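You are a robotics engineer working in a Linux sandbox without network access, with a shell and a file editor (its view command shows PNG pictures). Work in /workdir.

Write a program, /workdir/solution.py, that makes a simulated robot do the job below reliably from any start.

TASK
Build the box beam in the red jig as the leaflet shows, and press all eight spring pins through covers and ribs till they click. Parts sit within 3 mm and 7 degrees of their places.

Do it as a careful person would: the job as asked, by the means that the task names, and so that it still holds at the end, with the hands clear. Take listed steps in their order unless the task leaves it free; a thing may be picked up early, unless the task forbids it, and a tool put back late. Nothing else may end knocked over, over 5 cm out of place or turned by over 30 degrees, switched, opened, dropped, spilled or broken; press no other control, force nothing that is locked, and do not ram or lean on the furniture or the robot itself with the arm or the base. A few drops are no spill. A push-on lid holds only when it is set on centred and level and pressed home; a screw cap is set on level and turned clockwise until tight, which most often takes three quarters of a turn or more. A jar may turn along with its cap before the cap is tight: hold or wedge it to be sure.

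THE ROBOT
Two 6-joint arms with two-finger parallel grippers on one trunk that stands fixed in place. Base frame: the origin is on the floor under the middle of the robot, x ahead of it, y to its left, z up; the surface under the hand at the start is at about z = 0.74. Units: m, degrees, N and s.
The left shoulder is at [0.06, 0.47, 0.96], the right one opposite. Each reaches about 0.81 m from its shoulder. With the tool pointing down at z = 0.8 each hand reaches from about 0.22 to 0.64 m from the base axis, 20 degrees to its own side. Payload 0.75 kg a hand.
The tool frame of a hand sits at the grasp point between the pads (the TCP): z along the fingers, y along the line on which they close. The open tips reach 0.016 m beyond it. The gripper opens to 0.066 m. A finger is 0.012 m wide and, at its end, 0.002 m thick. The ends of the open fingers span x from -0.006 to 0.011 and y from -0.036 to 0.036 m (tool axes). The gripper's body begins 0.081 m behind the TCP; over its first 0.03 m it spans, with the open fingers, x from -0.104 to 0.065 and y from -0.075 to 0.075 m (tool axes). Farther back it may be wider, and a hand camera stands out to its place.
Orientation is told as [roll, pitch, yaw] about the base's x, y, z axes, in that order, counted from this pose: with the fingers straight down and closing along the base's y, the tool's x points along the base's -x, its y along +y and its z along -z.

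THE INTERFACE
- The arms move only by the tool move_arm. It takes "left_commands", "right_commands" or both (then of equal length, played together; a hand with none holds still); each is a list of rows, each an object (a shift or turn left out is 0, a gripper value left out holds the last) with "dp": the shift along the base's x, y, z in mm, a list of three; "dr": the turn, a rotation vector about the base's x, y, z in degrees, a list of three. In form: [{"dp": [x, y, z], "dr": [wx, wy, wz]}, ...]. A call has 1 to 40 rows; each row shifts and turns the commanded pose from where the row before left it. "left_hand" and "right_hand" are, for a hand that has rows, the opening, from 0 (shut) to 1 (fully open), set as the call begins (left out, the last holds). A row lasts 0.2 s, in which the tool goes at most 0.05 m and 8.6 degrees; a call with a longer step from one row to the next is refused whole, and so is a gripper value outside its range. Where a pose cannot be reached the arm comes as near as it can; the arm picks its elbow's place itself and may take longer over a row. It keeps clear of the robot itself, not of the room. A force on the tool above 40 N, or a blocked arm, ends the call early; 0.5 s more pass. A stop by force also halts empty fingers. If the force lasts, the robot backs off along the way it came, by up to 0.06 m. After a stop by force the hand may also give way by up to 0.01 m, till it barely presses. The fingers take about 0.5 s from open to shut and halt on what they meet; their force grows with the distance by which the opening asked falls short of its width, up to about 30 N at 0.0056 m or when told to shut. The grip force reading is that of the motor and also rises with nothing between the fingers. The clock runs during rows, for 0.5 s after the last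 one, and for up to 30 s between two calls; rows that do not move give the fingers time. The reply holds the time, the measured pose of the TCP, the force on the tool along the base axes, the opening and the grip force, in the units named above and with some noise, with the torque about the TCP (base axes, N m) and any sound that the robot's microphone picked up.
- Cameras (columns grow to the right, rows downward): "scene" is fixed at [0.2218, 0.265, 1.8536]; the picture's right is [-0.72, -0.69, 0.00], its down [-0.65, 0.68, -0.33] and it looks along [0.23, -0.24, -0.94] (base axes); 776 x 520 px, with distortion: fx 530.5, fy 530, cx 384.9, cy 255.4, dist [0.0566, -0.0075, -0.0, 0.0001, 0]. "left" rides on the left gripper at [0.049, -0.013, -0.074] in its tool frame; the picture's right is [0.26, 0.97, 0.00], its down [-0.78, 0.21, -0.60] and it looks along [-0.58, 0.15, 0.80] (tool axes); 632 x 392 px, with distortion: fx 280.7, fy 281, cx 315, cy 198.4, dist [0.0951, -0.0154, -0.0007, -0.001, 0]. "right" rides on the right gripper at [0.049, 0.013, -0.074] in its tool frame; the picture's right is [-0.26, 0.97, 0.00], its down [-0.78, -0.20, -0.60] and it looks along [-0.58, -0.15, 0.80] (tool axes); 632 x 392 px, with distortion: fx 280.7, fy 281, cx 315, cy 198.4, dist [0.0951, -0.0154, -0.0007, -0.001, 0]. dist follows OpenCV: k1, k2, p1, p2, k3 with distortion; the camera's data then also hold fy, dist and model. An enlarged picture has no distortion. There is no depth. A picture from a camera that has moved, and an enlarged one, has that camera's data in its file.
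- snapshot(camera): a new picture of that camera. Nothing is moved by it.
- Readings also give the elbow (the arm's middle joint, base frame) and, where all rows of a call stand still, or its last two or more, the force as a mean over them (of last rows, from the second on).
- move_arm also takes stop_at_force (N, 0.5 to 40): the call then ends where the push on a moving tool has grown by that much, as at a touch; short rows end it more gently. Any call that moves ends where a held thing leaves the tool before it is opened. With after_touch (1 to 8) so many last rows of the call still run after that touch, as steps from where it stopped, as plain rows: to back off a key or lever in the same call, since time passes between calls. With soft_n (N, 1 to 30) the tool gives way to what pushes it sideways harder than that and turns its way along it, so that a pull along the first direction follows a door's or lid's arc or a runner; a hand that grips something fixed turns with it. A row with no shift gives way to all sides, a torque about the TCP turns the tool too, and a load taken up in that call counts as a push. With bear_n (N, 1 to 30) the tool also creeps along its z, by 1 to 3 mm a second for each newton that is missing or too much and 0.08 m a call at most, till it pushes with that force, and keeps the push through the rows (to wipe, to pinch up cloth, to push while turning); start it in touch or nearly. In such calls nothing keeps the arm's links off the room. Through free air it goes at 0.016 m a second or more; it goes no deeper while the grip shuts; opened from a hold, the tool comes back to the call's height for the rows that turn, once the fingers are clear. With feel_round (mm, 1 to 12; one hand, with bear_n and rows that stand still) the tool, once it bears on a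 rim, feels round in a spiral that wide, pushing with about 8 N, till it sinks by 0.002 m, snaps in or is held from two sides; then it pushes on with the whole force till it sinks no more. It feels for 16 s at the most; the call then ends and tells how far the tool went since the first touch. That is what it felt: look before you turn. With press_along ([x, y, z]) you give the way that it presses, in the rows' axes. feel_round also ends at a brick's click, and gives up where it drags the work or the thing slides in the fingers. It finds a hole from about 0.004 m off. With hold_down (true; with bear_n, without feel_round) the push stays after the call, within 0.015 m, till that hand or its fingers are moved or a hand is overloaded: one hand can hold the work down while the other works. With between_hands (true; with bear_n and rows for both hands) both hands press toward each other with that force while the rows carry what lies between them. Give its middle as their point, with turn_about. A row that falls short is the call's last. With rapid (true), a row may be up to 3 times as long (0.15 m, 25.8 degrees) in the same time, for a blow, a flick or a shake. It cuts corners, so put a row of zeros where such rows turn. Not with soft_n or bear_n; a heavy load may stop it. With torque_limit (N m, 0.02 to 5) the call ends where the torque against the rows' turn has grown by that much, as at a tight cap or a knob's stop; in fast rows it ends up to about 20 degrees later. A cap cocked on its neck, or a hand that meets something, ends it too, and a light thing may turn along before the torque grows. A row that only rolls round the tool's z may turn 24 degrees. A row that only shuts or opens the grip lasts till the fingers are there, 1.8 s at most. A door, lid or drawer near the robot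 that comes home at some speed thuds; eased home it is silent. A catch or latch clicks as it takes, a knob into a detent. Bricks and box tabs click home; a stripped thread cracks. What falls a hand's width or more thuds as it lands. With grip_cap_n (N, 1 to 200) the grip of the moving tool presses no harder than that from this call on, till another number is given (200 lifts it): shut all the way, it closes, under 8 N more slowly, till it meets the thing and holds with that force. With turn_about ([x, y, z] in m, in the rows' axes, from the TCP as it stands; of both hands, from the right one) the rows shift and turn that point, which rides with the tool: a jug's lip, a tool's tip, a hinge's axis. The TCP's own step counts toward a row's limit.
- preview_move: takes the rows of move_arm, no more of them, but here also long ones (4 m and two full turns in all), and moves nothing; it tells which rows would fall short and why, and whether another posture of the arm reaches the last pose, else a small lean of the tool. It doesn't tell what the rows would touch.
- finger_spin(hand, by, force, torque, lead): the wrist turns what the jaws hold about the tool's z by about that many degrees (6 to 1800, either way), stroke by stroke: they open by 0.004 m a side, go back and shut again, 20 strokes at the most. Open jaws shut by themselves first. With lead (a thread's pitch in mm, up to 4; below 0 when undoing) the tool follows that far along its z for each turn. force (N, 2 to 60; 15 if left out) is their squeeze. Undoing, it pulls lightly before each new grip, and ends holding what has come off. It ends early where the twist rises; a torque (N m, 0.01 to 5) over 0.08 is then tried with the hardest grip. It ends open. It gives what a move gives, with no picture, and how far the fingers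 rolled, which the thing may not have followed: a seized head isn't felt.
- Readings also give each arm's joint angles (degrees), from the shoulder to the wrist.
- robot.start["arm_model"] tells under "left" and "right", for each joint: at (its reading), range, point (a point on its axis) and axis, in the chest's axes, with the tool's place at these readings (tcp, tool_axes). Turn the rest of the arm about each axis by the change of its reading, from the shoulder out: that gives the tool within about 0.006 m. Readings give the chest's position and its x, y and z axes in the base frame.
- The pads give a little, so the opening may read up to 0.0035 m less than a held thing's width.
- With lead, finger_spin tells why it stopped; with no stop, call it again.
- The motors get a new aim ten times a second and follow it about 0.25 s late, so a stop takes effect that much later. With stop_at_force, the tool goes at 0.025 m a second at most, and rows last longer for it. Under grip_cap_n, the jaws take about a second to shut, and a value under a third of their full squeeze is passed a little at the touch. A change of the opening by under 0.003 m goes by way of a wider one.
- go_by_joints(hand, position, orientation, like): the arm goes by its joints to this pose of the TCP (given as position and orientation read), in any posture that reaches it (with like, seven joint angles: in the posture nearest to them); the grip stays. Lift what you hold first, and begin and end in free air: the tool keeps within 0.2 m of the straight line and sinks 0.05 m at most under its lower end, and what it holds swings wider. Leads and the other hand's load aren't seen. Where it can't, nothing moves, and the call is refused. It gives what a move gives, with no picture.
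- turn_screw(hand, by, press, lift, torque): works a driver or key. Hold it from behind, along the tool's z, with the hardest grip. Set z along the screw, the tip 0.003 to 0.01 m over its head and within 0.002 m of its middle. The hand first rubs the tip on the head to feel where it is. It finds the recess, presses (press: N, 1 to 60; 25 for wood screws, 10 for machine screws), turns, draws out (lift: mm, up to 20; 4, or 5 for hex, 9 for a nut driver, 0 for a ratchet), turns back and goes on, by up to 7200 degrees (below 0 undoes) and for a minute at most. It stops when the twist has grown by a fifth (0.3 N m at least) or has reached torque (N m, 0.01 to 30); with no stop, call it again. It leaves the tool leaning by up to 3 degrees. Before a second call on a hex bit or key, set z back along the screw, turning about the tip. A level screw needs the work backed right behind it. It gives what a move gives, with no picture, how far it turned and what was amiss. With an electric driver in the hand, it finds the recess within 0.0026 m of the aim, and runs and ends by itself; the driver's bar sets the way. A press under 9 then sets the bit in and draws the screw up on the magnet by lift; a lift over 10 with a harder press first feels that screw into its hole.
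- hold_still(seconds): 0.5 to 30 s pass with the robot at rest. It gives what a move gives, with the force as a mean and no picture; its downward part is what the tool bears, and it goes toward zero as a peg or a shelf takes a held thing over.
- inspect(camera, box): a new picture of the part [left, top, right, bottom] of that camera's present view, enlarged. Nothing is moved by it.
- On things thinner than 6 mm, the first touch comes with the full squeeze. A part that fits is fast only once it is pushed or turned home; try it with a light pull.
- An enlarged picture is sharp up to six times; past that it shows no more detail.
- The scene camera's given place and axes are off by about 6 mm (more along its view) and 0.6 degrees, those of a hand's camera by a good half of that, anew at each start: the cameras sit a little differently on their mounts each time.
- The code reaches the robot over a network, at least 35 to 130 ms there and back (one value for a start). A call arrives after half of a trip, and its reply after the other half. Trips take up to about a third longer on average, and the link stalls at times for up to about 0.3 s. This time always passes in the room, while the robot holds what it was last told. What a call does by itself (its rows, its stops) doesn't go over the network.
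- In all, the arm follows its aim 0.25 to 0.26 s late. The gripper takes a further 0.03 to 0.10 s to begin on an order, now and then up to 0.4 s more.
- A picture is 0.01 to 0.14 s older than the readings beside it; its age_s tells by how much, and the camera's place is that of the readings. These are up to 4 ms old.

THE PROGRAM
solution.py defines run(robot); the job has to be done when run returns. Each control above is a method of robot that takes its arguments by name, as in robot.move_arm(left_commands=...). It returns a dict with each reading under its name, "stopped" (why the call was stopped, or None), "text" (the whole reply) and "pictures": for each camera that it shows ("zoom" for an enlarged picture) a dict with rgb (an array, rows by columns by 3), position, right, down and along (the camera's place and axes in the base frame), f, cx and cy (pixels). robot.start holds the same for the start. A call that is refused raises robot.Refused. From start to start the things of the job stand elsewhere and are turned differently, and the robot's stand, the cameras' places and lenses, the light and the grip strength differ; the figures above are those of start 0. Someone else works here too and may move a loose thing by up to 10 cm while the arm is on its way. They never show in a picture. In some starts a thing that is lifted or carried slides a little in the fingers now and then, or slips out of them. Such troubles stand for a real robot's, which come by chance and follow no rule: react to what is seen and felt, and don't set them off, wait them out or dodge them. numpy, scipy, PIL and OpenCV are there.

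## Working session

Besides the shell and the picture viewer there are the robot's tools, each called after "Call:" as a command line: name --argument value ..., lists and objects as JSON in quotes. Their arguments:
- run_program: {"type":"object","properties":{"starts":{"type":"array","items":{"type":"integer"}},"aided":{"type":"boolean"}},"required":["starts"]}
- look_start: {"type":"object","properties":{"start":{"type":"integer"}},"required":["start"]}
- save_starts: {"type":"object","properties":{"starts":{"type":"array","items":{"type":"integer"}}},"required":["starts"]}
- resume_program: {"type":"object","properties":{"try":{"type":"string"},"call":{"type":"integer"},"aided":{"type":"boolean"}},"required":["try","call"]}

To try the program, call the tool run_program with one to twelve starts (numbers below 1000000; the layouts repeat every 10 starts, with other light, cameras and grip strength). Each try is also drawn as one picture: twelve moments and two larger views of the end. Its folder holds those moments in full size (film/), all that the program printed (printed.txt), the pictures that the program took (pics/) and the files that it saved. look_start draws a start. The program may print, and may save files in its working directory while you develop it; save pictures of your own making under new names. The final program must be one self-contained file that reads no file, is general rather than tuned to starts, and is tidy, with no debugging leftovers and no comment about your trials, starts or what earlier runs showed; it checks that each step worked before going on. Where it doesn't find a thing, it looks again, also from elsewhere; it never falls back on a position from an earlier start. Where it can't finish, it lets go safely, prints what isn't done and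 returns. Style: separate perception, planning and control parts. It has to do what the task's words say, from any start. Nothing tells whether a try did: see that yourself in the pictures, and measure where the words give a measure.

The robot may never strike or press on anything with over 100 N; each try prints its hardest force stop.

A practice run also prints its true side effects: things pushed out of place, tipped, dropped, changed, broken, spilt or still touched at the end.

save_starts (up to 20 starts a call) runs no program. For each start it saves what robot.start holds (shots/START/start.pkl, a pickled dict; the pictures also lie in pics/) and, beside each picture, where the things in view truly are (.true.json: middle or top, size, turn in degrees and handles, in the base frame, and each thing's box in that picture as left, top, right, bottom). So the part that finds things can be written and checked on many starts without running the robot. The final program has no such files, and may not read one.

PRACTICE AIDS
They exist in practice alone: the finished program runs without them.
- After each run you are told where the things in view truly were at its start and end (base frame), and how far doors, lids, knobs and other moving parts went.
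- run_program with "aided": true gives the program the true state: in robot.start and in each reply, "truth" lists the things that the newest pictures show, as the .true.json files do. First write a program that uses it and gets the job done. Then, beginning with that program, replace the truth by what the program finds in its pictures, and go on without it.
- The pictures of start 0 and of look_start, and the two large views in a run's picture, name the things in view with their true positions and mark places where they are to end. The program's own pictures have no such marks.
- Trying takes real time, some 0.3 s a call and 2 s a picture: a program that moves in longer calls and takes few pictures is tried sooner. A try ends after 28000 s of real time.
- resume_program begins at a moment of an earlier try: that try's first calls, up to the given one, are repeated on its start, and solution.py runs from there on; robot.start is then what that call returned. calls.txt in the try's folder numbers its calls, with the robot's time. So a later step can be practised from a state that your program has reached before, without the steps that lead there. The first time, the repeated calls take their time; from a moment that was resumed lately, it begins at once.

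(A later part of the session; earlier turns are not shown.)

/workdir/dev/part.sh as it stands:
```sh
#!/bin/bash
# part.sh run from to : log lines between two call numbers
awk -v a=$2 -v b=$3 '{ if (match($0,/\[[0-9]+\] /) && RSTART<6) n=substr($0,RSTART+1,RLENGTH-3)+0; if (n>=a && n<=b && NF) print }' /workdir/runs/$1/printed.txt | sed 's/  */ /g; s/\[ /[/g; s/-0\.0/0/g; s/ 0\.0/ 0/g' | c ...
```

```bash
cd /workdir; cat src/e_planning.py
```

```text
# ======================================================================================
# PLANNING: room for the hand, grasps, and ways from a part's place to its goal
# ======================================================================================

FULL_OPENING, EMPTY_WIDTH = 66.0, 0.45
PLATFORM = box_shape((-200, -620, 700), (190, 620, 835))
FREE_HEIGHT = TABLE + 100
HOVER = 35.0
EASY_TAKING, HARD_TAKING, HOPELESS = 5.0, 9.0, 16.0


@functools.lru_cache(maxsize=None)
def hand_shape(opening, side):
    """The room that a hand takes, in the tool's frame; all but the fingers have some to spare."""
    shape, half = Shape(), opening / 2
    sections = [(16, -3, 8, 0, 2.2), (-34, -19, 19, 3, 21), (-45, -22, 27, 3, 23), (-76, -27, 27, 3, 26)]
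    for sign in (1, -1):
        rings = [[(x, sign * (half + y), z) for x, y in rectangle(*sides)] for z, *sides in sections]
        shape.solids += [np.vstack(rings[:2]), np.vstack(rings[1:])]
    camera = -13 if side == "left" else 13
    for low, high in (((-32, -78, -110), (27, 78, -73)), ((-118, -28, -143), (-55, 28, -87)),
                      ((20, camera - 17, -100), (68, camera + 17, -66)), ((-58, -36, -235), (40, 36, -106))):
        shape.solid(rectangle(low[0], high[0], low[1], high[1]), 2, low[2], high[2])
    return shape


def hand_on_table(opening, side, tool):
    """The hand's shape, and the tool's pose lifted as far as the table would lift it."""
    hand = hand_shape(opening, side)
    return hand, shifted(tool, max(TABLE - carry(tool, hand.corners())[:, 2].min(), 0) * Z)


def depth_in(planes, points):
    """The least distance of the points from the convex solids; below zero inside."""
    if not len(planes) or not len(points):
        return np.inf
    return float((planes[..., :3] @ points.T.astype(np.float32) + planes[..., 3:]).max(1).min())


class Room:
    """What a hand may run into above the table: some shapes, each a (shape, pose)."""

    def __init__(self, things):
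        self.things = [(shape, at, inverse(at), carry(at, shape.corners())) for shape, at in things]
        self.low = np.array([corners.min(0) for *_, corners in self.things]).reshape(-1, 3)
        self.high = np.array([corners.max(0) for *_, corners in self.things]).reshape(-1, 3)

    def clearance(self, shape, at, enough=8.0):
        """How far a shape stays from everything, up to enough."""
        solids = [carry(at, solid) for solid in shape.solids]
        corners, back = np.vstack(solids), inverse(at)
        low, high = (np.array([extreme(solid, 0) for solid in solids]) for extreme in (np.min, np.max))
        meets = ((low[:, None] < self.high + enough) & (high[:, None] > self.low - enough)).all(2)
        least = enough
        for index in np.flatnonzero(meets.any(0)):
            other, there, from_there, _ = self.things[index]
            least = min(least, depth_in(other.planes(), carry(from_there, corners)),
                        depth_in(shape.planes()[meets[:, index]], carry(back @ there, other.ridges())))
        return least


def raised(model, tool, points, height):
    """The tool lifted till these points of it are at that height, and drawn in as far as the reach asks."""
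    tool = shifted(tool, max(height - carry(tool, points)[:, 2].min(), 0) * Z)
    inward = -model.outward(tool)
    for _ in range(40):
        if model.joints(tool)[2] > model.linkage.crook + 19:
            break
        tool = shifted(tool, 4 * inward)
    return tool


def stand_off(model, tool, carried, room, back=40.0):
    """The tool drawn back along its fingers, and lifted till all that it carries is clear: a place to look from."""
    tool = shifted(tool, -back * tool[:3, 2])
    for _ in range(20):
        tool = raised(model, shifted(tool, 5 * Z), np.zeros((1, 3)), 0)
        if all(room.clearance(shape, tool @ at, 15) >= 15 for shape, at in carried):
            break
    return tool


def straight(model, start, end, near):
    steps = int(np.linalg.norm(gap(start, end)) / 30) + 1
    return [model.joints(nudged(start, gap(start, end) * k / steps), near) for k in range(1, steps + 1)]


def plan_path(model, q, goal, carried, room):
    """Joint angles that lead to the goal: straight if it is near, else over the things.

    Carried is what rides on the tool, each a (shape, pose).
    """
    points = np.vstack([carry(at, shape.corners()) for shape, at in carried])
    start, end = model.tool(q), model.joints(goal)
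    if np.linalg.norm(gap(start, goal)) < 100 and np.abs(end - q).max() < 30:
        path = straight(model, start, goal, q)
        if all(room.clearance(shape, model.tool(step) @ at, 12) >= 12 for step in path for shape, at in carried):
            return path
    trials = []
    for height, draw in itertools.product((0, 30, 70, 130), (0, 60, 140)):
        ups = [raised(model, tool, points, FREE_HEIGHT + height) for tool in (start, goal)]
        ins = [shifted(up, draw * unit((model.linkage.shoulder - up[:3, 3]) * [1, 1, 0])) for up in ups]
        first, last = model.joints(ins[0], q), model.joints(ins[1], end)
        between = [model.tool(step) for step in np.linspace(first, last, int(np.abs(last - first).max() / 12) + 3)]
        least = min(min(carry(tool, points)[:, 2].min() - FREE_HEIGHT + 20 for tool in between),
                    min(room.clearance(shape, tool @ at, 25) - 15 for tool in between[1:-1] for shape, at in carried))
        path = straight(model, start, ups[0], q) + [first, last, model.joints(ups[1], end)]
        trials.append((least, path + straight(model, ups[1], goal, end)))
        if least > 9:
            break
    return max(trials, key=lambda trial: trial[0])[1]


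def paced(path, top=38.0, gain=9.0):
    """Samples of a path of joint angles, one a row, that gather speed gently and slow down for corners; then a rest."""
    legs = np.diff(path, axis=0) * [10, 10, 9, 5, 5, 5]
    lengths = np.linalg.norm(legs, axis=1) + 1e-6
    marks, real = np.r_[0, np.cumsum(lengths)], np.flatnonzero(lengths > 0.5)
    bends = np.linalg.norm(np.diff(legs[real] / lengths[real, None], axis=0), axis=1)
    corners, limits = np.r_[0, marks[real[1:]], marks[-1]], gain / np.r_[2, np.maximum(bends, gain / top), 2]
    along, speed = [0.0], 0.0
    while along[-1] < marks[-1]:
        speed = min(top, speed + gain, np.sqrt(limits ** 2 + 2 * gain * np.abs(corners - along[-1] - speed / 2)).min())
        along.append(along[-1] + speed)
    along = np.r_[along[1:], along[-1]] * marks[-1] / along[-1]
    return np.column_stack([np.interp(along, marks, angles) for angles in path.T])


def stance(model, target, tilt, swing, roll):
    """The rotation of a tool near the target that tilts away from the shoulder, is swung aside, and is rolled."""
    away = target - model.linkage.shoulder
    return about_z(np.degrees(np.arctan2(away[1], away[0])) + swing) @ about_y(-tilt) @ POINTING_DOWN @ about_z(roll)


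def viewpoint(model, target, distance, tilt, swing, roll, high=0.0):
    """A tool pose whose camera faces the target, or has it high in its picture, over the fingers."""
    rotation = stance(model, target, tilt, swing, roll)
    camera = pose(rotation=rotation) @ inverse(model.fingers)
    tool = pose(target - distance * unit(camera[:3, 2] - high * camera[:3, 1]) - camera[:3, 3], rotation)
    return raised(model, tool, hand_shape(FULL_OPENING, model.side).corners(), FREE_HEIGHT)


def best_view(model, target, distances, room, dislike):
    """The easiest free tool pose whose camera faces the target. Dislike gives a cost for the direction of the sight."""
    choices = []
    for distance, *angles in itertools.product(distances, range(0, 76, 15), range(-40, 41, 20), (-150, 150, 0)):
        tool = viewpoint(model, target, distance, *angles, 0.3)
        camera = tool @ inverse(model.fingers)
        sight = target - camera[:3, 3]
        if angle_between(sight, camera[:3, 2] - 0.3 * camera[:3, 1]) < 12 and sight[2] < -0.3 * distance:
            cost = model.strain(model.joints(tool)) + np.linalg.norm(sight) / 200 + dislike(unit(sight))
            choices.append((cost, len(choices), tool))
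    hand = hand_shape(FULL_OPENING, model.side)
    return next((tool for cost, _, tool in sorted(choices) if cost < 9 and room.clearance(hand, tool, 40) >= 40), None)


class Grasp:
    """A pinch of a part: the tool's pose in the part's frame, the pinched point and the width between the pads.

    A grasp that isn't fine only serves to move the part to another place on the table.
    The fingers may come up to the twist off square, and turn the part as they shut.
    """

    def __init__(self, tool, point, width, cost=0.0, fine=True, twist=0):
        self.tool, self.point, self.width = tool, np.array(point, float), width
        self.cost, self.fine, self.twist = cost, fine, twist

    def matches(self, width):
        return max(self.width - 4, EMPTY_WIDTH) < width < self.width + 3


def both_ways(*values):
    return [0] + [sign * value for value in values for sign in (1, -1)]


TILTS = both_ways(15, 25, 32, 37, 42, 47, 52, 58)


def fan(points, closing, up, width, floor, tilts=TILTS, **traits):
    """Pinches at some (point, cost), from above and tilted about the closing line, with the camera on either side.

    The fingers pass the point as far as they can while their lowest corner sinks no more than floor below it.
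    """
    grasps = []
    for (point, cost), tilt, flip in itertools.product(points, tilts, (1, -1)):
        toward, slope = -turn(tilt * closing) @ up, np.radians(abs(tilt))
        across = np.cross(flip * closing, toward)
        depth = min((floor - 5.5 * np.sin(slope)) / np.cos(slope), 8.0)
        tool = pose(point + (depth - 16) * toward - 2.5 * across, np.c_[across, flip * closing, toward])
        grasps.append(Grasp(tool, point, width, cost, **traits))
    return grasps


rough = functools.partial(fan, fine=False)


def side_on(grasps):
    """Adds a cost to those pinches in which the hand's camera would look along the part's z axis."""
    for grasp in grasps:
        grasp.cost += 1.5 * unit(carry(grasp.tool, (49, 0, -74)) - grasp.point)[2] ** 4
    return grasps


GRASPS = {
    CHANNEL: fan([((x, 0, 30), (x / 10) ** 2) for x in both_ways(10, 18)], Y, Z, 54, 12),
    RIB: fan([((0, y, 34), (y / 14) ** 2) for y in both_ways(8, 15)], X, Z, 18, 9, twist=15),
    BAFFLE: fan([((0, y, z), (y / 25) ** 2 + (z < 55) * 0.2) for y in both_ways(10, 19) for z in (57, 46)], X, Z, 2, 8),
    COVER: fan([((x, 0, 11), (x / 28) ** 2) for x in both_ways(15, 30, 45)], Y, Z, 15, 7, twist=46),
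    PIN: side_on(fan([((0, 0, 29), 0), ((0, 0, 32), 0.5), ((0, 0, 23), 0.3)], Y, -X, 12, 5.4, twist=48)),
}
ROUGH_GRASPS = {
    RIB: rough([((0, y, 38.5), 1) for y in both_ways(6)], X, Z, 18, 9, TILTS[5:], twist=42)
    + rough([((3, y, z), 0.5) for y in both_ways(15) for z in (0.8, 37)], Z, X, 2, 8, twist=52)
    + rough([((-8, 0, 34), 3)], Y, Z, 60, 9)
    + rough([((2, 0, 37), 1)], Y, X, 49, 5.5)
    + rough([((-8, 0, 16), 1)], Y, -X, 49, 9)
    + rough([((-8, 0, 12), 2)], Y, -Z, 49, 8)
    + rough([((0, y, 4), abs(y) / 10) for y in both_ways(12)], X, -Z, 18, 9, twist=15)
    + [grasp for up in (X, -X) for grasp in rough([((0, y, 19), 1) for y in both_ways(12)], Z, up, 38, 7.5)],
    BAFFLE: [grasp for up in (X, -X) for grasp in rough([((0, 0, 18), 1)], Y, up, 49, 1.5, TILTS[:5])]
    + rough([((0, y, 8), 1) for y in both_ways(12)], X, -Z, 2, 8)
    + [grasp for side in (1, -1) for grasp in rough([((0, 20 * side, z), 1) for z in (15, 35, 55)], X, side * Y, 2, 8)],
    COVER: rough([((x, 0, 1), 1 + (x / 28) ** 2) for x in both_ways(15, 30)], Y, -Z, 49, 8, twist=12),
    PIN: rough([((0, 0, 38), 2)], Y, -X, 14, 5.4, twist=36) + rough([((0, 0, 16), 2)], Y, -X, 12, 5.4, twist=14)
    + rough([((0, 0, 20), 1.2)], Y, -X, 12, 5.4, twist=36)
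    + [grasp for side in (1, -1)
       for grasp in rough([((0, 1.5 * side, PIN_LENGTH / 2), 1.5)], Z, -X, PIN_LENGTH, 5.4,
                          side * np.array(TILTS[1::2]))],
}
SIDE_GRASPS = {
    RIB: [grasp for side in (1, -1) for points, closing, width in (([(0, 34), (0, 4)], X, 18), ([(-8, 19)], X, 2),
                                                                   ([(0, 19)], Z, 38), ([(3, 37), (3, 0.8)], Z, 2))
          for grasp in rough([((x, 17 * side, z), 1.5) for x, z in points], closing, side * Y, width, 6)],
    COVER: rough([((x, 0, 4), 1 + (x / 28) ** 2) for x in both_ways(15, 45)], Y, Z, 49, 4)
    + [grasp for side in (1, -1)
       for grasp in rough([((x, 19 * side, 1), 1 + (x / 28) ** 2) for x in both_ways(15, 45)], Z, side * Y, 2, 6)
       + rough([((54 * side, 0, 11), 3)], Y, side * X, 15, 8)],
}
SPARES = (20, 12, 7)
TWISTS = {
    RIB: [(skew, 0) for skew in both_ways(15, 30, 42, 52)],
    COVER: [(skew, 0) for skew in both_ways(12, 24, 36, 46)],
    PIN: [(skew, roll) for roll in both_ways(14, 26, 36) for skew in both_ways(12, 24, 36, 48)
          if abs(skew) + abs(roll) <= 50],
}


class Reach:
    """What each grasp of a part costs one arm at each of some poses. Crowding is looked into only when asked.

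    With twists there is one pose, and the hand comes skewed about the upright and rolled about the part's z axis
    by each of these pairs of angles; the closing fingers then turn the part square.
    """

    def __init__(self, model, kind, grasps, poses, room, spares, lift=HOVER * Z, twists=((0, 0),), held=False):
        self.model, self.kind, self.grasps, self.room, self.spares, self.held = model, kind, grasps, room, spares, held
        self.poses, self.twists = np.repeat(poses, len(twists), 0), np.tile(twists, (len(poses), 1))
        self.tools = self.poses[:, None] @ np.array([grasp.tool for grasp in grasps])
        pivots = carry(poses[0], [grasp.point for grasp in grasps])
        for place in np.flatnonzero(self.twists.any(1)):
            rotation = about_z(self.twists[place, 0]) @ turn(self.twists[place, 1] * poses[0][:3, 2])
            self.tools[place, :, :3] = rotation @ self.tools[place, :, :3]
            self.tools[place, :, :3, 3] += pivots - pivots @ rotation.T
        lifted = pose(lift) @ self.tools
        self.cost = (model.strain(model.joints(self.tools)) + model.strain(model.joints(lifted))) / 2
        self.cost += ((self.twists != 0) + (self.twists / [24, 14]) ** 2).sum(1, keepdims=True)
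        self.cost[np.abs(self.twists).max(1, keepdims=True) > [grasp.twist for grasp in grasps]] = np.inf
        self.cost += (np.maximum(np.degrees(np.arccos(-self.tools[..., 2, 2].clip(-1, 1))) - 52, 0) / 8) ** 2
        floor = TABLE - 2 - 3 * held - np.abs(self.twists[:, 1:]) / 25
        for width in {grasp.width for grasp in grasps}:
            corners = hand_shape(width, model.side).corners()
            lowest = (self.tools[..., 2, :3] @ corners.T).min(-1) + self.tools[..., 2, 3]
            self.cost[(lowest < floor) & [grasp.width == width for grasp in grasps]] = np.inf
        self.own, self.fine = np.array([grasp.cost for grasp in grasps]), np.array([grasp.fine for grasp in grasps])
< truncated lines 277-423 >
...tween the arms, and a cost for not being upright."""
    ups = [up for up in itertools.product((0, 1, -1), repeat=3) if any(up)]
    leans = [turn(unit(np.cross(up, Z) + 1e-6 * X) * angle_between(up, Z)) for up in ups]
    spots = [shifted(pose(rotation=about_z(yaw) @ lean) @ pose(-kind.centre), (x, y, 920))
             for lean in leans for yaw in range(0, 360, 30) for x, y in ((340, 0), (400, 50), (400, -50))]
    return spots, np.array([0.7 * (spot[2, 2] < 0.9) + 3 * (kind is not BAFFLE) for spot in spots])


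def pressing_move(models, at, room):
    """The best pinch of a standing pin's plunger in which the fingers' lowest corners bear on its collar."""
    collar, grasps, moves = PIN_COLLAR * Z, [], []
    for grasp in fan([(collar, 0)], Y, Z, 7, 0)[2:]:
        corner = min(([x, 0, 16] for x in (-2.5, 7.5)), key=lambda corner: grasp.tool[2, :3] @ corner)
        tool = shifted(grasp.tool, collar - carry(grasp.tool, corner))
        grasps.append(Grasp(tool, collar, 7, (angle_between(tool[:3, 2], -Z) / 40) ** 2))
    poses = [at @ level_pose((0, 0, 0), yaw) for yaw in range(0, 180, 12)]
    for model in models:
        reach = Reach(model, PIN, grasps, poses, room, (14, 9), 15 * Z, held=True)
        index, cost = reach.easiest()
        if np.isfinite(cost):
            moves.append(Move(cost, reach, index, at))
            moves[-1].approach = inverse(at) @ reach.tools[reach.cost[:, index].argmin(), index]
    return min(moves, key=Move.rank, default=None)


class Push:
    """A push with shut fingers: the tool's pose at its beginning, its way, and where the part should end.

    It has a cost of its own, and that of getting hold of the part afterwards.
    """

    def __init__(self, own, afterwards, side, approach, way, outcome):
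        self.own, self.afterwards = own, afterwards
        self.side, self.approach, self.way, self.outcome = side, approach, way, outcome

    def cost(self):
        return self.own + self.afterwards


def pushed(kind, at, room, contact, way):
    """Where a part goes if a fingertip that touches it at a point goes a level way; None if it would jam.

    A pin doesn't swing round the fingertip as the others do: it rolls on, in a wide arc round its thinner end.
    """
    inertia = (np.ptp(kind.shape.corners(), axis=0) ** 2).sum() / 16
    contact = carry(inverse(at), contact)
    for step in [way / 6] * 6:
        middle = kind.middle(at)
        lever = (carry(at, contact) - middle) * [1, 1, 0]
        slide = step if kind is PIN else (inertia * step + lever * (lever @ step)) / (inertia + lever @ lever)
        spin = np.cross(at[:3, 2], slide) * Z / 220 if kind is PIN else np.cross(lever, slide) / inertia
        at = pose(middle + slide, turn(np.degrees(spin))) @ shifted(at, -middle)
    asides = [0 * way] + [length * about_z(angle) @ unit(way) for length in (3, 7) for angle in (0, 45, -45, 90, -90)]
    ends = (shifted(at, aside) for aside in asides)
    return next((end for end in ends if room.clearance(kind.shape, end, 1) > -0.5), None)


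def pushing_tools(model, contact):
    """Poses of the shut hand in which its fingertips are over a point, and as low as that point."""
    rotations = np.array([stance(model, contact, tilt, swing, roll) for tilt in (0, 12, 22, 30, 37, 43, 49, 55)
                          for swing in range(-60, 61, 15) if tilt or not swing for roll in range(-150, 151, 30)])
    tips = hand_shape(0, model.side).solids[0][:4] @ rotations.transpose(0, 2, 1)
    return np.array([pose(contact - [*tip.mean(0)[:2], tip[:, 2].min()], rotation)
                     for tip, rotation in zip(tips, rotations)])


def push_start(model, kind, at, room, contact, way):
    """The best pose of the shut hand beside a point of a part from which it can go that way, and its cost."""
    hand, own, tools = hand_shape(0, model.side), Room([(kind.shape, at)]), pushing_tools(model, contact)
    costs = sum(model.strain(model.joints(pose(by) @ tools)) for by in (-8 * unit(way), way, HOVER * Z)) / 3
    costs[(tools[:, 2, :3] @ hand.corners().T).min(1) + tools[:, 2, 3] < TABLE] = np.inf
    choices = [(np.inf, 0, None)]
    for k in [k for k in np.argsort(costs + np.arange(len(tools)) / 400)[:90] if costs[k] < 9]:
        starts = (shifted(tools[k], -back * unit(way)) for back in (4, 6, 9, 13, 18))
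        start = next((start for start in starts
                      if all(own.clearance(hand, shifted(start, rise * Z), 2) > 1.2 for rise in (0, 8, 20))), None)
        if start is None:
            continue
        extremes = np.array([shifted(start, by) for by in (-2 * Z, HOVER * Z, way + 4 * unit(way))])
        least, strain = 4, model.strain(model.joints(extremes))
        for by in (0 * Z, 8 * Z, 20 * Z, way / 2, way, way + 8 * Z):
            least = min(least, room.clearance(hand, shifted(start, by), 4)) if least > 0.5 else 0
        if least > 0.5 and np.isfinite(strain).all():
            choices.append((strain.mean() / 2 + (4 - least) ** 2 / 4, k, start))
            if least > 3 or len(choices) > 8:
                break
    cost, _, start = min(choices)
    return cost, start


def pushing_points(kind, at):
    """Points round a part's foot, each with a direction in which it can be pushed there."""
    corners, points = carry(at, kind.shape.corners()), []
    if kind is PIN:
        along, middle = unit(at[:3, 2] * [1, 1, 0]), np.r_[kind.middle(at)[:2], corners[:, 2].min()]
        return ([(middle + 2 * along - 6 * across, across) for across in (np.cross(Z, along), np.cross(along, Z))]
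                + [(middle - PIN_LENGTH / 2 * end, about_z(swing) @ end)
                   for end in (along, -along) for swing in (0, 22, -22)])
    outline = np.insert(cv2.convexHull(corners[:, :2].astype(np.float32))[:, 0], 2, corners[:, 2].min(), axis=1)
    for a, b in zip(outline, np.roll(outline, -1, 0)):
        for point in np.linspace(a, b, int(np.linalg.norm(b - a) / 10) + 3)[1:-1]:
            if all(np.linalg.norm(point - other) > 0.12 * np.ptp(outline, axis=0).max() for other, _ in points):
                points.append((point, unit(np.cross(Z, b - a))))
    return [(point, about_z(swing) @ inward) for point, inward in points for swing in (0, 25, -25)]


def push_options(models, kind, at, room, table_edge):
    """For each point and direction the push of the best length, as (point, way, outcome); the most promising first."""
    options = []
    for contact, direction in pushing_points(kind, at):
        outcomes = []
        for length in (12, 22, 35, 55):
            outcome = pushed(kind, at, room, contact, length * direction)
            if outcome is None or abs(gap(at, outcome)[5]) > 65 or kind.middle(outcome)[0] < table_edge + 40:
                break
            sources = takings(models, kind, outcome, room, twisted=False)
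            ease = min(min((source.cost + source.own).min() for source in sources), HOPELESS)
            outcomes.append((ease - room.clearance(kind.shape, outcome, 20) / 4 + length / 30, length, outcome))
        options += [(score, contact, length * direction, outcome) for score, length, outcome in sorted(outcomes)[:1]]
    return [option[1:] for option in sorted(options, key=lambda option: option[0])]


def freeing_push(models, kind, at, room, table_edge, tried=0, further=1):
    """A push after which, or after further ones, a part can be taken well. Once some were tried, others are chosen.

    The fingers easily glance off a pin's end, so a push there counts as harder.
    """
    pushes, tall = [], np.ptp(carry(at, kind.shape.corners())[:, 2]) > 10
    for contact, way, outcome in push_options(models, kind, at, room, table_edge):
        for model, height in itertools.product(models, (1.5, 5, 8)[:1 + 2 * tall]):
            cost, start = push_start(model, kind, at, room, contact + height * Z, way)
            if start is not None:
                ends = (pushed(kind, at, room, contact, share * way) for share in (0.75, 1.2))
                costs = [np.inf if end is None else taking_cost(models, kind, end, room, HOPELESS) for end in ends]
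                endwise = kind is PIN and abs(unit(way) @ at[:3, 2]) > 0.7
                pushes.append(Push(cost + height / 10 + 2 * endwise, np.minimum(costs, HOPELESS).mean(), model.side,
                                   inverse(at) @ start, way + 4 * unit(way), outcome))
                break
        if len(pushes) >= 8 + tried or sum(push.cost() < 3 for push in pushes) > tried:
            break
    pushes.sort(key=Push.cost)
    for push in pushes[:4] if pushes and further and pushes[0].cost() > 8 else []:
        following = freeing_push(models, kind, push.outcome, room, table_edge, 0, further - 1)
        push.afterwards = min(push.afterwards, following.cost() + 1 if following else np.inf)
    return sorted(pushes, key=Push.cost)[tried % len(pushes)] if pushes else None


def free_table(room, nearest):
    """Places on the near part of the table, from that x on, and how far each lies from the things round it."""
    places = np.array([(x, y) for x in np.arange(nearest, 520, 22) for y in range(-396, 397, 22)])
    free = np.full(len(places), 200.0)
    for shape, _, _, corners in room.things:
        if shape is not PLATFORM:
            outline = cv2.convexHull(corners[:, :2].astype(np.float32))
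            free = np.minimum(free, [-cv2.pointPolygonTest(outline, tuple(place), True) for place in places])
    return places, free


def table_spots(kind, room, table_edge):
    """Poses in which a part can be set down on free table, and a cost for being near other things."""
    radius = np.linalg.norm(carry(kind.rests[0], kind.shape.corners())[:, :2], axis=1).max()
    places, free = free_table(room, table_edge + radius + 15)
    costs = (np.maximum(radius + 45 - free, 0) / 30) ** 2 + (places[:, 0] < table_edge + radius + 30) * 0.2
    chosen = []
    for k in np.argsort(costs + np.abs(places[:, 1]) / 300):
        if free[k] > 0.7 * radius + 12 and all(np.linalg.norm(places[k] - places[j]) > 30 for j in chosen):
            chosen.append(k)
    spots = [(level_pose((*places[k], TABLE), yaw) @ kind.rests[0], costs[k], free[k] > radius + 10)
             for k in chosen[:36] for yaw in range(0, 360 // len(kind.twins), 18)]
    spots = [(at, cost) for at, cost, roomy in spots if roomy or room.clearance(kind.shape, at, 10) >= 10]
    return [at for at, _ in spots], np.array([cost for _, cost in spots])


def dropping_tool(model, room, table_edge):
    """The hand pointing down, with its fingertips just over the freest part of the table that it reaches with ease."""
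    places, free = free_table(room, table_edge + 60)
    tools = np.array([pose((*place, TABLE + 17), POINTING_DOWN) for place in places])
    strain = model.strain(model.joints(pose(50 * Z) @ tools))
    return tools[np.argmin(strain - np.minimum(free, places[:, 0] - table_edge - 30).clip(None, 90) / 10)]


def stands_in_hole(at, home):
    return np.linalg.norm((at - home)[:2, 3]) < 3 and at[2, 3] - home[2, 3] < 11 and angle_between(at[:3, 2], Z) < 12


def sunk(at, home):
    """Whether a pin is deeper in its hole than it gets without being pressed."""
    return np.linalg.norm((at - home)[:2, 3]) < 6 and at[2, 3] - home[2, 3] < 5.5


class Goal:
    """A part's place in the beam: the poses that fill it, and how far above them the part first meets the rest."""

    def __init__(self, kind, in_channel, rise):
        self.kind, self.in_channel, self.rise = kind, in_channel, rise

    def filled(self, channel):
        return self.kind.shape, channel @ self.in_channel

    def poses(self, channel):
        turns = [level_pose((0, 0, 0), yaw) for yaw in range(0, 360, 12)] if self.kind is PIN else self.kind.twins
        return [channel @ self.in_channel @ twin for twin in turns]


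class Planner:
    """Finds the first carry of the cheapest way that takes a part to its goal.

    If other goals come first, the part is laid ready for the time when their parts are in the room too.
    """

    def __init__(self, models, goal, earlier_goals, channel, shapes, table_edge):
        self.models, self.goal, self.kind, self.table_edge = models, goal, goal.kind, table_edge
        self.room, self.later_room = Room(shapes), Room(shapes + [other.filled(channel) for other in earlier_goals])
        self.poses, self.due = goal.poses(channel), not earlier_goals
        self.ends = [self.end(model, GRASPS[self.kind]) for model in models]

    def end(self, model, grasps, held=False):
        """The grasps at the goal. A cover is rolled toward the far wall there, which takes more reach."""
        lift = (self.goal.rise + 12) * Z + 18 * X * (self.kind is COVER)
        return Reach(model, self.kind, grasps, self.poses, self.later_room, (4,), lift, held=held)

    def from_table(self, at, failures):
        sources = takings(self.models, self.kind, at, self.room, failures)
        moves = [direct_move(source, self.end(source.model, source.grasps)) for source in sources * self.due]
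        return self.best(sources, list(filter(None, moves)))

    def from_hand(self, model, grasp):
        source = Reach(model, self.kind, [grasp], self.poses[:1], self.room, (4,), held=True)
        source.cost[:], source.openings[0, 0] = 0, None
        move = self.due and direct_move(source, self.end(model, [grasp], held=True))
        return move if move and move.cost < 8 else self.best([source], [move] if move else [])

    def best(self, sources, moves):
        """The best of these moves, and of those that lead to the goal by way of the table or of the other hand."""
        def limit():
            return min([move.rank() for move in moves], default=60)

        sources = [source for source in sources if np.isfinite(source.easiest()[1])]
        if sources and self.kind is not BAFFLE and limit() > 0.3:
            poses, costs = table_spots(self.kind, self.later_room, self.table_edge)
            takes = [(Reach(end.model, self.kind, end.grasps, poses, self.later_room, (20,)), end)
                     for end in self.ends if poses and np.isfinite(end.cost).any()]
            for source in sources * bool(takes):
                put = Reach(source.model, self.kind, source.grasps, poses, self.room, (20,), held=source.held)
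                for take, end in takes:
                    moves += filter(None, [staged_move(source, put, take, end, costs, limit())])
        if self.kind in (RIB, BAFFLE, COVER) and limit() > (0.3 if self.kind is BAFFLE else 6):
            poses, costs = meeting_spots(self.kind)
            for source, end in itertools.product(sources, self.ends):
                if end.model is not source.model:
                    give, take = (Reach(reach.model, self.kind, reach.grasps, poses, Room([]), (20,), 0 * Z)
                                  for reach in (source, end))
                    moves += filter(None, [handed_move(source, give, take, end, costs, limit())])
        return min(moves, key=Move.rank, default=None)
```

```bash
cd /workdir; sed -n 275,425p src/e_planning.py
```

```text
            self.cost[(lowest < floor) & [grasp.width == width for grasp in grasps]] = np.inf
        self.own, self.fine = np.array([grasp.cost for grasp in grasps]), np.array([grasp.fine for grasp in grasps])
        self.openings = {}

    def check(self, place, index):
        """Adds the cost of crowding and picks the opening; tells whether that had been done before."""
        if (place, index) in self.openings:
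            return True
        own = Room([] if self.held else [(self.kind.shape, self.poses[place])])
        tool, choices = self.tools[place, index], []
        width, skewed, side = self.grasps[index].width, self.twists[place, 0] != 0, self.model.side
        for rank, spare in enumerate((18, 26, 38, 54) if skewed else self.spares):
            opening = min(width + spare, FULL_OPENING)
            (hand, landed), least = hand_on_table(opening, side, tool), 5.0
            for above in (shifted(landed, rise * Z) for rise in (0, 10, 24)):
                least = min(least, self.room.clearance(hand, above, 5.0))
                if least < 0.2 or own.clearance(hand, above, 3.0) < (1.7 if skewed else 0.8):
                    break
            else:
                shutting = (self.room.clearance(*hand_on_table(part, side, tool), 1)
                            for part in np.arange(opening - 8, width, -8))
                if landed[2, 3] < tool[2, 3] + 9 and all(clearance > 0 for clearance in shutting):
                    choices.append((0.3 * rank + ((5 - least) / 3) ** 2, opening))
                    if least >= 5:
                        break
        if choices and skewed:
            squared = tool @ inverse(self.grasps[index].tool)
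            choices = choices if self.room.clearance(self.kind.shape, squared, 1.0) > 0 else []
        crowding, self.openings[place, index] = min(choices, default=(np.inf, None))
        self.cost[place, index] += crowding
        return False

    def check_best(self, index):
        return self.check(self.cost[:, index].argmin(), index)

    def easiest(self, limit=np.inf):
        """The cheapest grasp that has room, and its cost; that is infinite if none stays under the limit."""
        while True:
            total = self.cost.min(0) + self.own
            index = total.argmin()
            if not total[index] < limit:
                return index, np.inf
            if self.check_best(index):
                return index, total[index]


def takings(models, kind, at, room, failures=0, twisted=True):
    """For each arm, the ways to take a part up from where it lies. Each failure brings other ways to the fore."""
    grasps = GRASPS[kind] + ROUGH_GRASPS.get(kind, []) + ([] if kind.lies_flat(at) else SIDE_GRASPS.get(kind, []))
    grasps = [grasp for grasp in grasps if at[2, :3] @ grasp.tool[:3, 2] < -0.35] or grasps
    twists = TWISTS[kind] if twisted and kind in TWISTS else [(0, 0)]
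    sources = [Reach(model, kind, grasps, [at], room, SPARES, twists=twists) for model in models]
    for source in sources * (failures > 1):
        source.cost += 3 * np.random.default_rng(failures).random(len(source.grasps))
    for source in sources * (kind is CHANNEL):
        loads = [source.model.linkage.loads(q, kind.weight)[1] for q in source.model.joints(source.tools[0])]
        source.cost += (np.maximum(np.array(loads) + 0.6 - SHOULDER_STRENGTH, 0) / 0.6) ** 2
    return sources


def taking_cost(models, kind, at, room, limit=np.inf):
    return min(source.easiest(limit)[1] for source in takings(models, kind, at, room))


class Move:
    """One carry of a part: who takes it and how, and whether it goes to its goal, the table or the other hand."""

    def __init__(self, cost, source, index, destination, final=False, taker=None):
        place, grasp = source.cost[:, index].argmin(), source.grasps[index]
        self.cost, self.side = cost, source.model.side
        self.twist, self.taking_cost = source.twists[place], source.cost[place, index]
        self.grasp = Grasp(grasp.tool, grasp.point, grasp.width, 0, grasp.fine and abs(self.twist[1]) < 20, grasp.twist)
        self.approach = inverse(source.poses[place]) @ source.tools[place, index]
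        self.opening = source.openings[place, index]
        self.destination, self.final, self.taker = destination, final, taker

    def rank(self):
        return self.cost - 2.5 * self.final

    def still_fits(self, model, kind, at, room):
        """Whether the grasp is about as good with the part in this pose; the opening is picked anew."""
        reach = Reach(model, kind, [self.grasp], [at], room, SPARES, twists=[self.twist])
        reach.check(0, 0)
        self.opening = reach.openings[0, 0]
        return reach.cost[0, 0] < self.taking_cost + 2.5


def direct_move(source, goal):
    """Takes the part to its goal in the grasp in which it is picked up; the goal has the source's grasps."""
    while True:
        twists = source.twists[source.cost.argmin(0)]
        total = source.cost.min(0) + goal.cost.min(0) + source.own + 3 * twists.any(1)
        total[~source.fine | (np.abs(twists[:, 1]) > 20)] = np.inf
        index = total.argmin()
        if not np.isfinite(total[index]):
            return None
        if source.check_best(index) and goal.check_best(index):
            return Move(total[index], source, index, goal.poses[goal.cost[:, index].argmin()], final=True)


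def staged_move(source, put, take, goal, spot_costs, limit):
    """Sets the part down where an arm can take it again in a grasp that suits the goal."""
    while True:
        first, second = source.cost.min(0) + source.own / 2 + put.cost, take.cost + goal.cost.min(0) + goal.own
        total = first.min(1) + second.min(1) + spot_costs
        spot = total.argmin()
        if not total[spot] < limit:
            return None
        one, two = first[spot].argmin(), second[spot].argmin()
        if source.check_best(one) and goal.check_best(two) and put.check(spot, one) and take.check(spot, two):
            return Move(total[spot], source, one, put.poses[spot])


def handed_move(source, give, take, goal, spot_costs, limit):
    """Holds the part out so that the other hand can take it in a grasp that suits the goal.

    From a rough grasp any fine one is a gain, even if it doesn't suit the goal.
    """
    meeting = np.full((len(give.grasps), len(take.grasps)), np.inf)
    for giving, taking in zip(give.cost + spot_costs[:, None], take.cost):
        meeting = np.minimum(meeting, giving[:, None] + taking)
    meeting[give.tools[0, :, :3, 2] @ take.tools[0, :, :3, 2].T > 0.3] = np.inf
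    tried, detour = set(), np.where(source.fine, np.inf, 8)[:, None]
    while True:
        picking = source.cost.min(0) + source.own / 2
        total = meeting + picking[:, None] + np.minimum(goal.cost.min(0), detour) + goal.own
        one, two = np.unravel_index(total.argmin(), total.shape)
        if not total[one, two] < limit:
            return None
        if not (source.check_best(one) and goal.check_best(two)):
            continue
        spot = (give.cost[:, one] + take.cost[:, two] + spot_costs).argmin()
        opening = min(take.grasps[two].width + 16, FULL_OPENING)
        if (one, two) in tried:
            taking = Reach(take.model, take.kind, [take.grasps[two]], [take.poses[spot]], take.room, (16,))
            taking.openings[0, 0] = opening
            return Move(total[one, two], source, one, give.poses[spot], taker=Move(0, taking, 0, None))
        giver = Room([(hand_shape(min(give.grasps[one].width + 16, FULL_OPENING), give.model.side),
                       give.tools[spot, one])])
        hand, tool = hand_shape(opening, take.model.side), take.tools[spot, two]
        least = 12
        for by in (0 * Z, -20 * tool[:3, 2], -45 * tool[:3, 2], 20 * give.tools[spot, one, :3, 2], 12 * Z, -12 * Z):
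            least = min(least, giver.clearance(hand, shifted(tool, by), 12)) if least > 4 else 0
        meeting[one, two] += ((12 - least) / 6) ** 2 if least > 4 else np.inf
        tried.add((one, two))


def meeting_spots(kind):
    """Poses in which a part can be held out between the arms, and a cost for not being upright."""
    ups = [up for up in itertools.product((0, 1, -1), repeat=3) if any(up)]
    leans = [turn(unit(np.cross(up, Z) + 1e-6 * X) * angle_between(up, Z)) for up in ups]
```

```bash
cd /workdir/runs/056_start139; ls v5*.jpg v6*.jpg| tr '\n' ' '; python3 - <<'E'
import cv2,numpy as np
ims=[]
for n in (526,530,534,543,549,551):
    try:
        im=cv2.imread(f'v{n}.jpg'); 
        print(n, im.shape)
        ims.append(cv2.resize(im,(760,int(760*im.shape[0]/im.shape[1]))))
    except Exception as e: print(n,e)
h=max(i.shape[0] for i in ims)
ims=[np.pad(i,((0,h-i.shape[0]),(0,0),(0,0))) for i in ims]
while len(ims)%2: ims.append(ims[0]*0)
cv2.imwrite('/tmp/a.png',np.vstack([np.hstack(ims[k:k+2]) for k in range(0,len(ims),2)]))
E
```

```text
v501.jpg v505.jpg v516.jpg v523.jpg v526.jpg v530.jpg v534.jpg v543.jpg v546.jpg v549.jpg v551.jpg v564.jpg v571.jpg v574.jpg v587.jpg v589.jpg v591.jpg v593.jpg v595.jpg v608.jpg v616.jpg v633.jpg v635.jpg v638.jpg v640.jpg v650.jpg v657.jpg v660.jpg v670.jpg v678.jpg v680.jpg v682.jpg v684.jpg v686.jpg v699.jpg 526 (784, 1264, 3)
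530 (784, 1264, 3)
534 (784, 1264, 3)
543 (784, 1264, 3)
549 (784, 1264, 3)
551 (784, 1264, 3)
```

View /tmp/a.png

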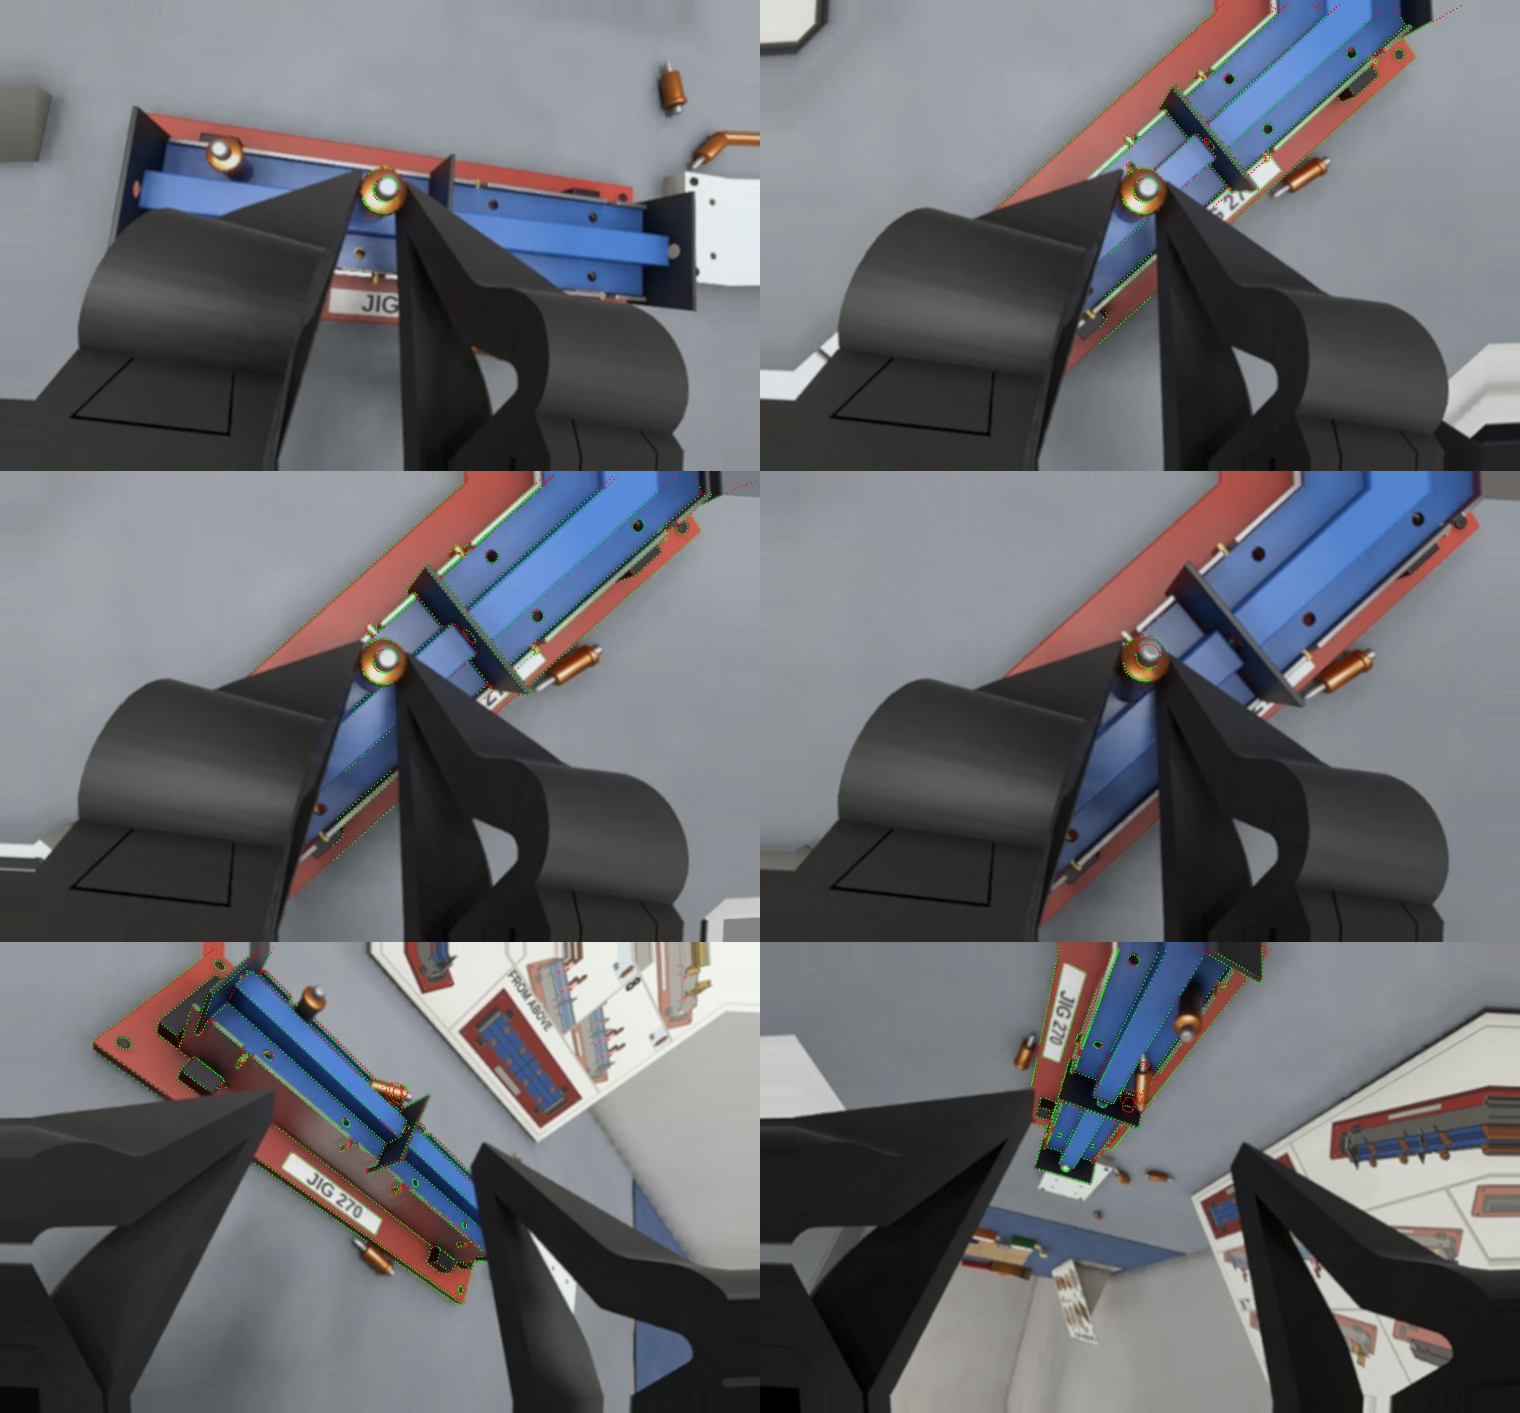

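```bash
cd /workdir; dev/part.sh 056_start135 640 760 220 | grep -v 'glide\|seen_pl' | head -150; grep -n "pin" runs/056_start135/printed.txt | grep -i "SURVEY\|^jig\|lea" | head -20 | cut -c1-400; head -5 runs/056_start135/printed.txt | cut -c1-700
```

```text
 [641] step h3 [-1.0 -1.1 1.5] rot 0.4
 [642] step h-1 [0.0 -0.6 -0.8] rot 0.4
 [643] grip 65.0 -> 64.9 force 0
PICK pin [366. -1. 746.] by left t40H o32 w12 sk[0 0] cost 1.2 final True
 [649] resting_fit 0.47/0.41 n96 d [1.2 -0.4 -0.3 0 0 0.2]
 [649] resting_fit 0.32/0.24 n96 d [0.1 1.0 -0.2 -0.1 0.1 3.0]
 [651] step h4 [0.4 -0.8 4.2] rot 0.3
 [652] step h0 [0.5 -0.8 0.7] rot 0.4
 [653] grip 0 -> 13.5 force 6.0
 [654] grip 0 -> 12.8 force 23.9
 [656] hold #1 0.35/0.27 0.43/0.34 0.45/0.35 d [-2.3 -1.5 -1.2 -0.6 0.3 -2.1]
BUILD IN pin [-34. -16.5 30.3] by left t49L bend 60
 [659] hold #0 0.57/0.47 0.59/0.48 d [0.4 0.1 -0.3 0.2 -0.3 0]
 [661] step h20 [0.1 0.4 20.5] rot 0.8
 [662] step h16 [0.6 -1.6 17.5] rot 0.9
 [664] step h20 [0.1 -0.3 20.5] rot 0.4
 [665] step h16 [0.7 0.9 14.4] rot 0.2
 [667] step h20 [0.0 -0.2 19.6] rot 0.3
 [668] step h16 [0.4 0.3 15.6] rot 0.3
 [669] hold #0 0.51/0.47 0.53/0.47 d [0.3 0 -0.1 0 -0.2 0]
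 [670] step h13 [-0.1 1.1 11.3] rot 0.6
 [671] step h9 [0.8 0.8 9.3] rot 0.6
 [672] press 4 at [518.3 24.5 833.3] F [-3.8 4.7 5.3] w 12.8
 [673] press 8 at [516.6 25.4 830.0] F [-4.9 7.0 7.8] w 12.8
 [674] press 11 at [516.0 25.5 827.9] F [-2.8 3.0 11.7] w 12.8
 [675] move_arm: heard: snap
 [675] press 14 at [516.1 26.0 824.7] F [-2.3 2.9 15.1] w 12.8
 [676] press 0 at [516.2 25.9 824.5] F [3.6 -4.5 -2.7] w 12.8
 [677] grip 32 -> 31.7 force 0
=== checkpoint call 678 (goal 16) t=1451 cpu=86
PICK pin [677. -133. 747.] by right t45L o30 w12 sk[-24 0] cost 3.3 final False
 [683] resting_fit 02/0.01 n85 d [5.9 -1.3 0.4 -0.1 0 1.0]
 [683] resting_fit 02/0.01 n85 d [10.6 -1.1 0.7 -0.7 0 5.1]
!! [683] the pin is not where it was
the pin is not where it was
SURVEY pin[632 -64 747] pin[690 -53 746]
PICK pin [632. -64. 747.] by right t43H o32 w12 sk[0 -26] cost 6.0 final False
 [700] resting_fit 0.46/0.30 n94 d [-1.2 -1.0 0.1 0.1 0 -1.5]
 [700] resting_fit 0.29/0.13 n99 d [1.3 -0.5 0.2 0.3 0 -4.7]
 [702] step h10 [0.6 -0.2 9.7] rot 0.4
 [703] step h6 [1.5 0.5 7.3] rot 0.5
 [704] grip 19 -> 19.1 force 0.1
 [705] step h1 [0.6 0.5 4.6] rot 0.5
 [706] grip 0 -> 11.5 force 8.9
 [707] grip 0 -> 10.8 force 23.9
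 [709] hold #0 0.52/0.51 0.58/0.56 d [0.2 0 -0.1 -0.1 0 0.1]
SET DOWN [379. -106. 745.] t35H
 [712] hold #0 0.51/0.48 0.59/0.56 d [0.1 0.1 -0.2 0 0 0.1]
 [714] step h3 [0.6 -0.1 2.7] rot 0.4
 [715] step h-1 [2.0 0.7 0.5] rot 0.4
 [716] grip 32 -> 31.8 force 0.1
PICK pin [368. -87. 746.] by right t40H o32 w12 sk[0 0] cost 0 final True
 [720] resting_fit 0.47/0.42 n95 d [0.2 -0.6 -0.4 0.3 0.2 0.6]
 [720] resting_fit 0.32/0.26 n93 d [-0.7 0 -0.1 -0.2 -0.1 -0.3]
 [722] step h4 [-0.1 0.2 3.1] rot 0.3
 [723] step h0 [0.2 0.4 -0.1] rot 0.3
 [724] grip 0 -> 13.7 force 5.7
 [725] grip 0 -> 13.1 force 21.5
 [727] hold #0 0.37/0.31 0.45/0.38 0.46/0.37 d [0.0 -0.1 -0.3 0.1 0.1 -0.1]
BUILD IN pin [-94. 16.5 30.3] by right t48L bend 58
 [730] hold #0 0.45/0.43 0.53/0.49 d [0.5 0.3 -0.3 0.4 -0.4 0]
 [732] step h20 [0 -0.1 18.4] rot 0.4
 [733] step h16 [-0.2 0.2 16.0] rot 0.4
 [734] hold #0 0.49/0.49 0.55/0.52 d [0.3 0.2 -0.2 0.2 -0.2 0]
 [735] step h13 [1.1 1.0 14.3] rot 0.5
 [736] step h9 [0.3 1.4 9.3] rot 0.6
 [737] press 4 at [487.7 -35.5 829.3] F [-3.6 -6.4 6.3] w 13.1
 [738] press 8 at [486.9 -35.7 826.9] F [0.6 1.0 6.4] w 13.1
 [739] press 11 at [486.9 -36.1 824.8] F [2.6 4.1 9.1] w 13.1
 [740] move_arm: heard: snap
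 [740] press 14 at [485.6 -36.4 819.9] F [-1.5 -2.3 13.8] w 13.1
 [741] press 0 at [485.2 -36.4 819.9] F [-0.5 -4.6 -1.6] w 13.1
 [742] grip 32 -> 31.8 force 0.1
=== checkpoint call 743 (goal 17) t=1584 cpu=93
!! [743] no hand gets at the pin
no hand gets at the pin
SEARCH ['pin']
 [760] look_at [690. -53. 770.] from [-77. -67. 205.]
SURVEY pin[691 -54 746]
!! [760] no hand gets at the pin
no hand gets at the pin
1:lea[825  42 872] jig[511  58 751] pin[ 538 -222  748] rac[552 337 751] baf[552 297 779] baf[552 337 779] baf[553 377 779] cha[383  -2 763] rib[371 206 759] rib[466 426 759] rib[383 380 759] rib[673 224 759] cov[ 362 -293  749] cov[ 495 -368  749] pin[ 411 -195  746] pin[632 -64 747] pin[275  52 746] pin[631  82 746] pin[291 -84 747] pin[ 677 -133  747] pin[ 490 -141  747] pin[ 446 -120  747]
679:SURVEY pin[632 -64 747] pin[690 -53 746]
733:SURVEY pin[691 -54 746]
739:SURVEY pin[691 -54 746]
745:SURVEY pin[691 -54 746]
751:SURVEY pin[691 -54 746]
757:SURVEY pin[691 -54 746]
763:SURVEY pin[691 -54 746]
769:SURVEY pin[691 -54 746]
lea[825  42 872] jig[511  58 751] pin[ 538 -222  748] rac[552 337 751] baf[552 297 779] baf[552 337 779] baf[553 377 779] cha[383  -2 763] rib[371 206 759] rib[466 426 759] rib[383 380 759] rib[673 224 759] cov[ 362 -293  749] cov[ 495 -368  749] pin[ 411 -195  746] pin[632 -64 747] pin[275  52 746] pin[631  82 746] pin[291 -84 747] pin[ 677 -133  747] pin[ 490 -141  747] pin[ 446 -120  747]
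=== checkpoint call 49 (goal 0) t=138 cpu=9
PICK pin [631.  82. 746.] by left t37L o65.0 w45.0 sk[0 0] cost 2.5 final False
   [52] resting_fit 0.42/0.35 n99 d [-0.2 1.1 -0.3 0.1 -0.1 0.7]
   [52] resting_fit 0.35/0.23 n101 d [2.4 -0.7 0.2 -0.6 0.4 7.0]
```

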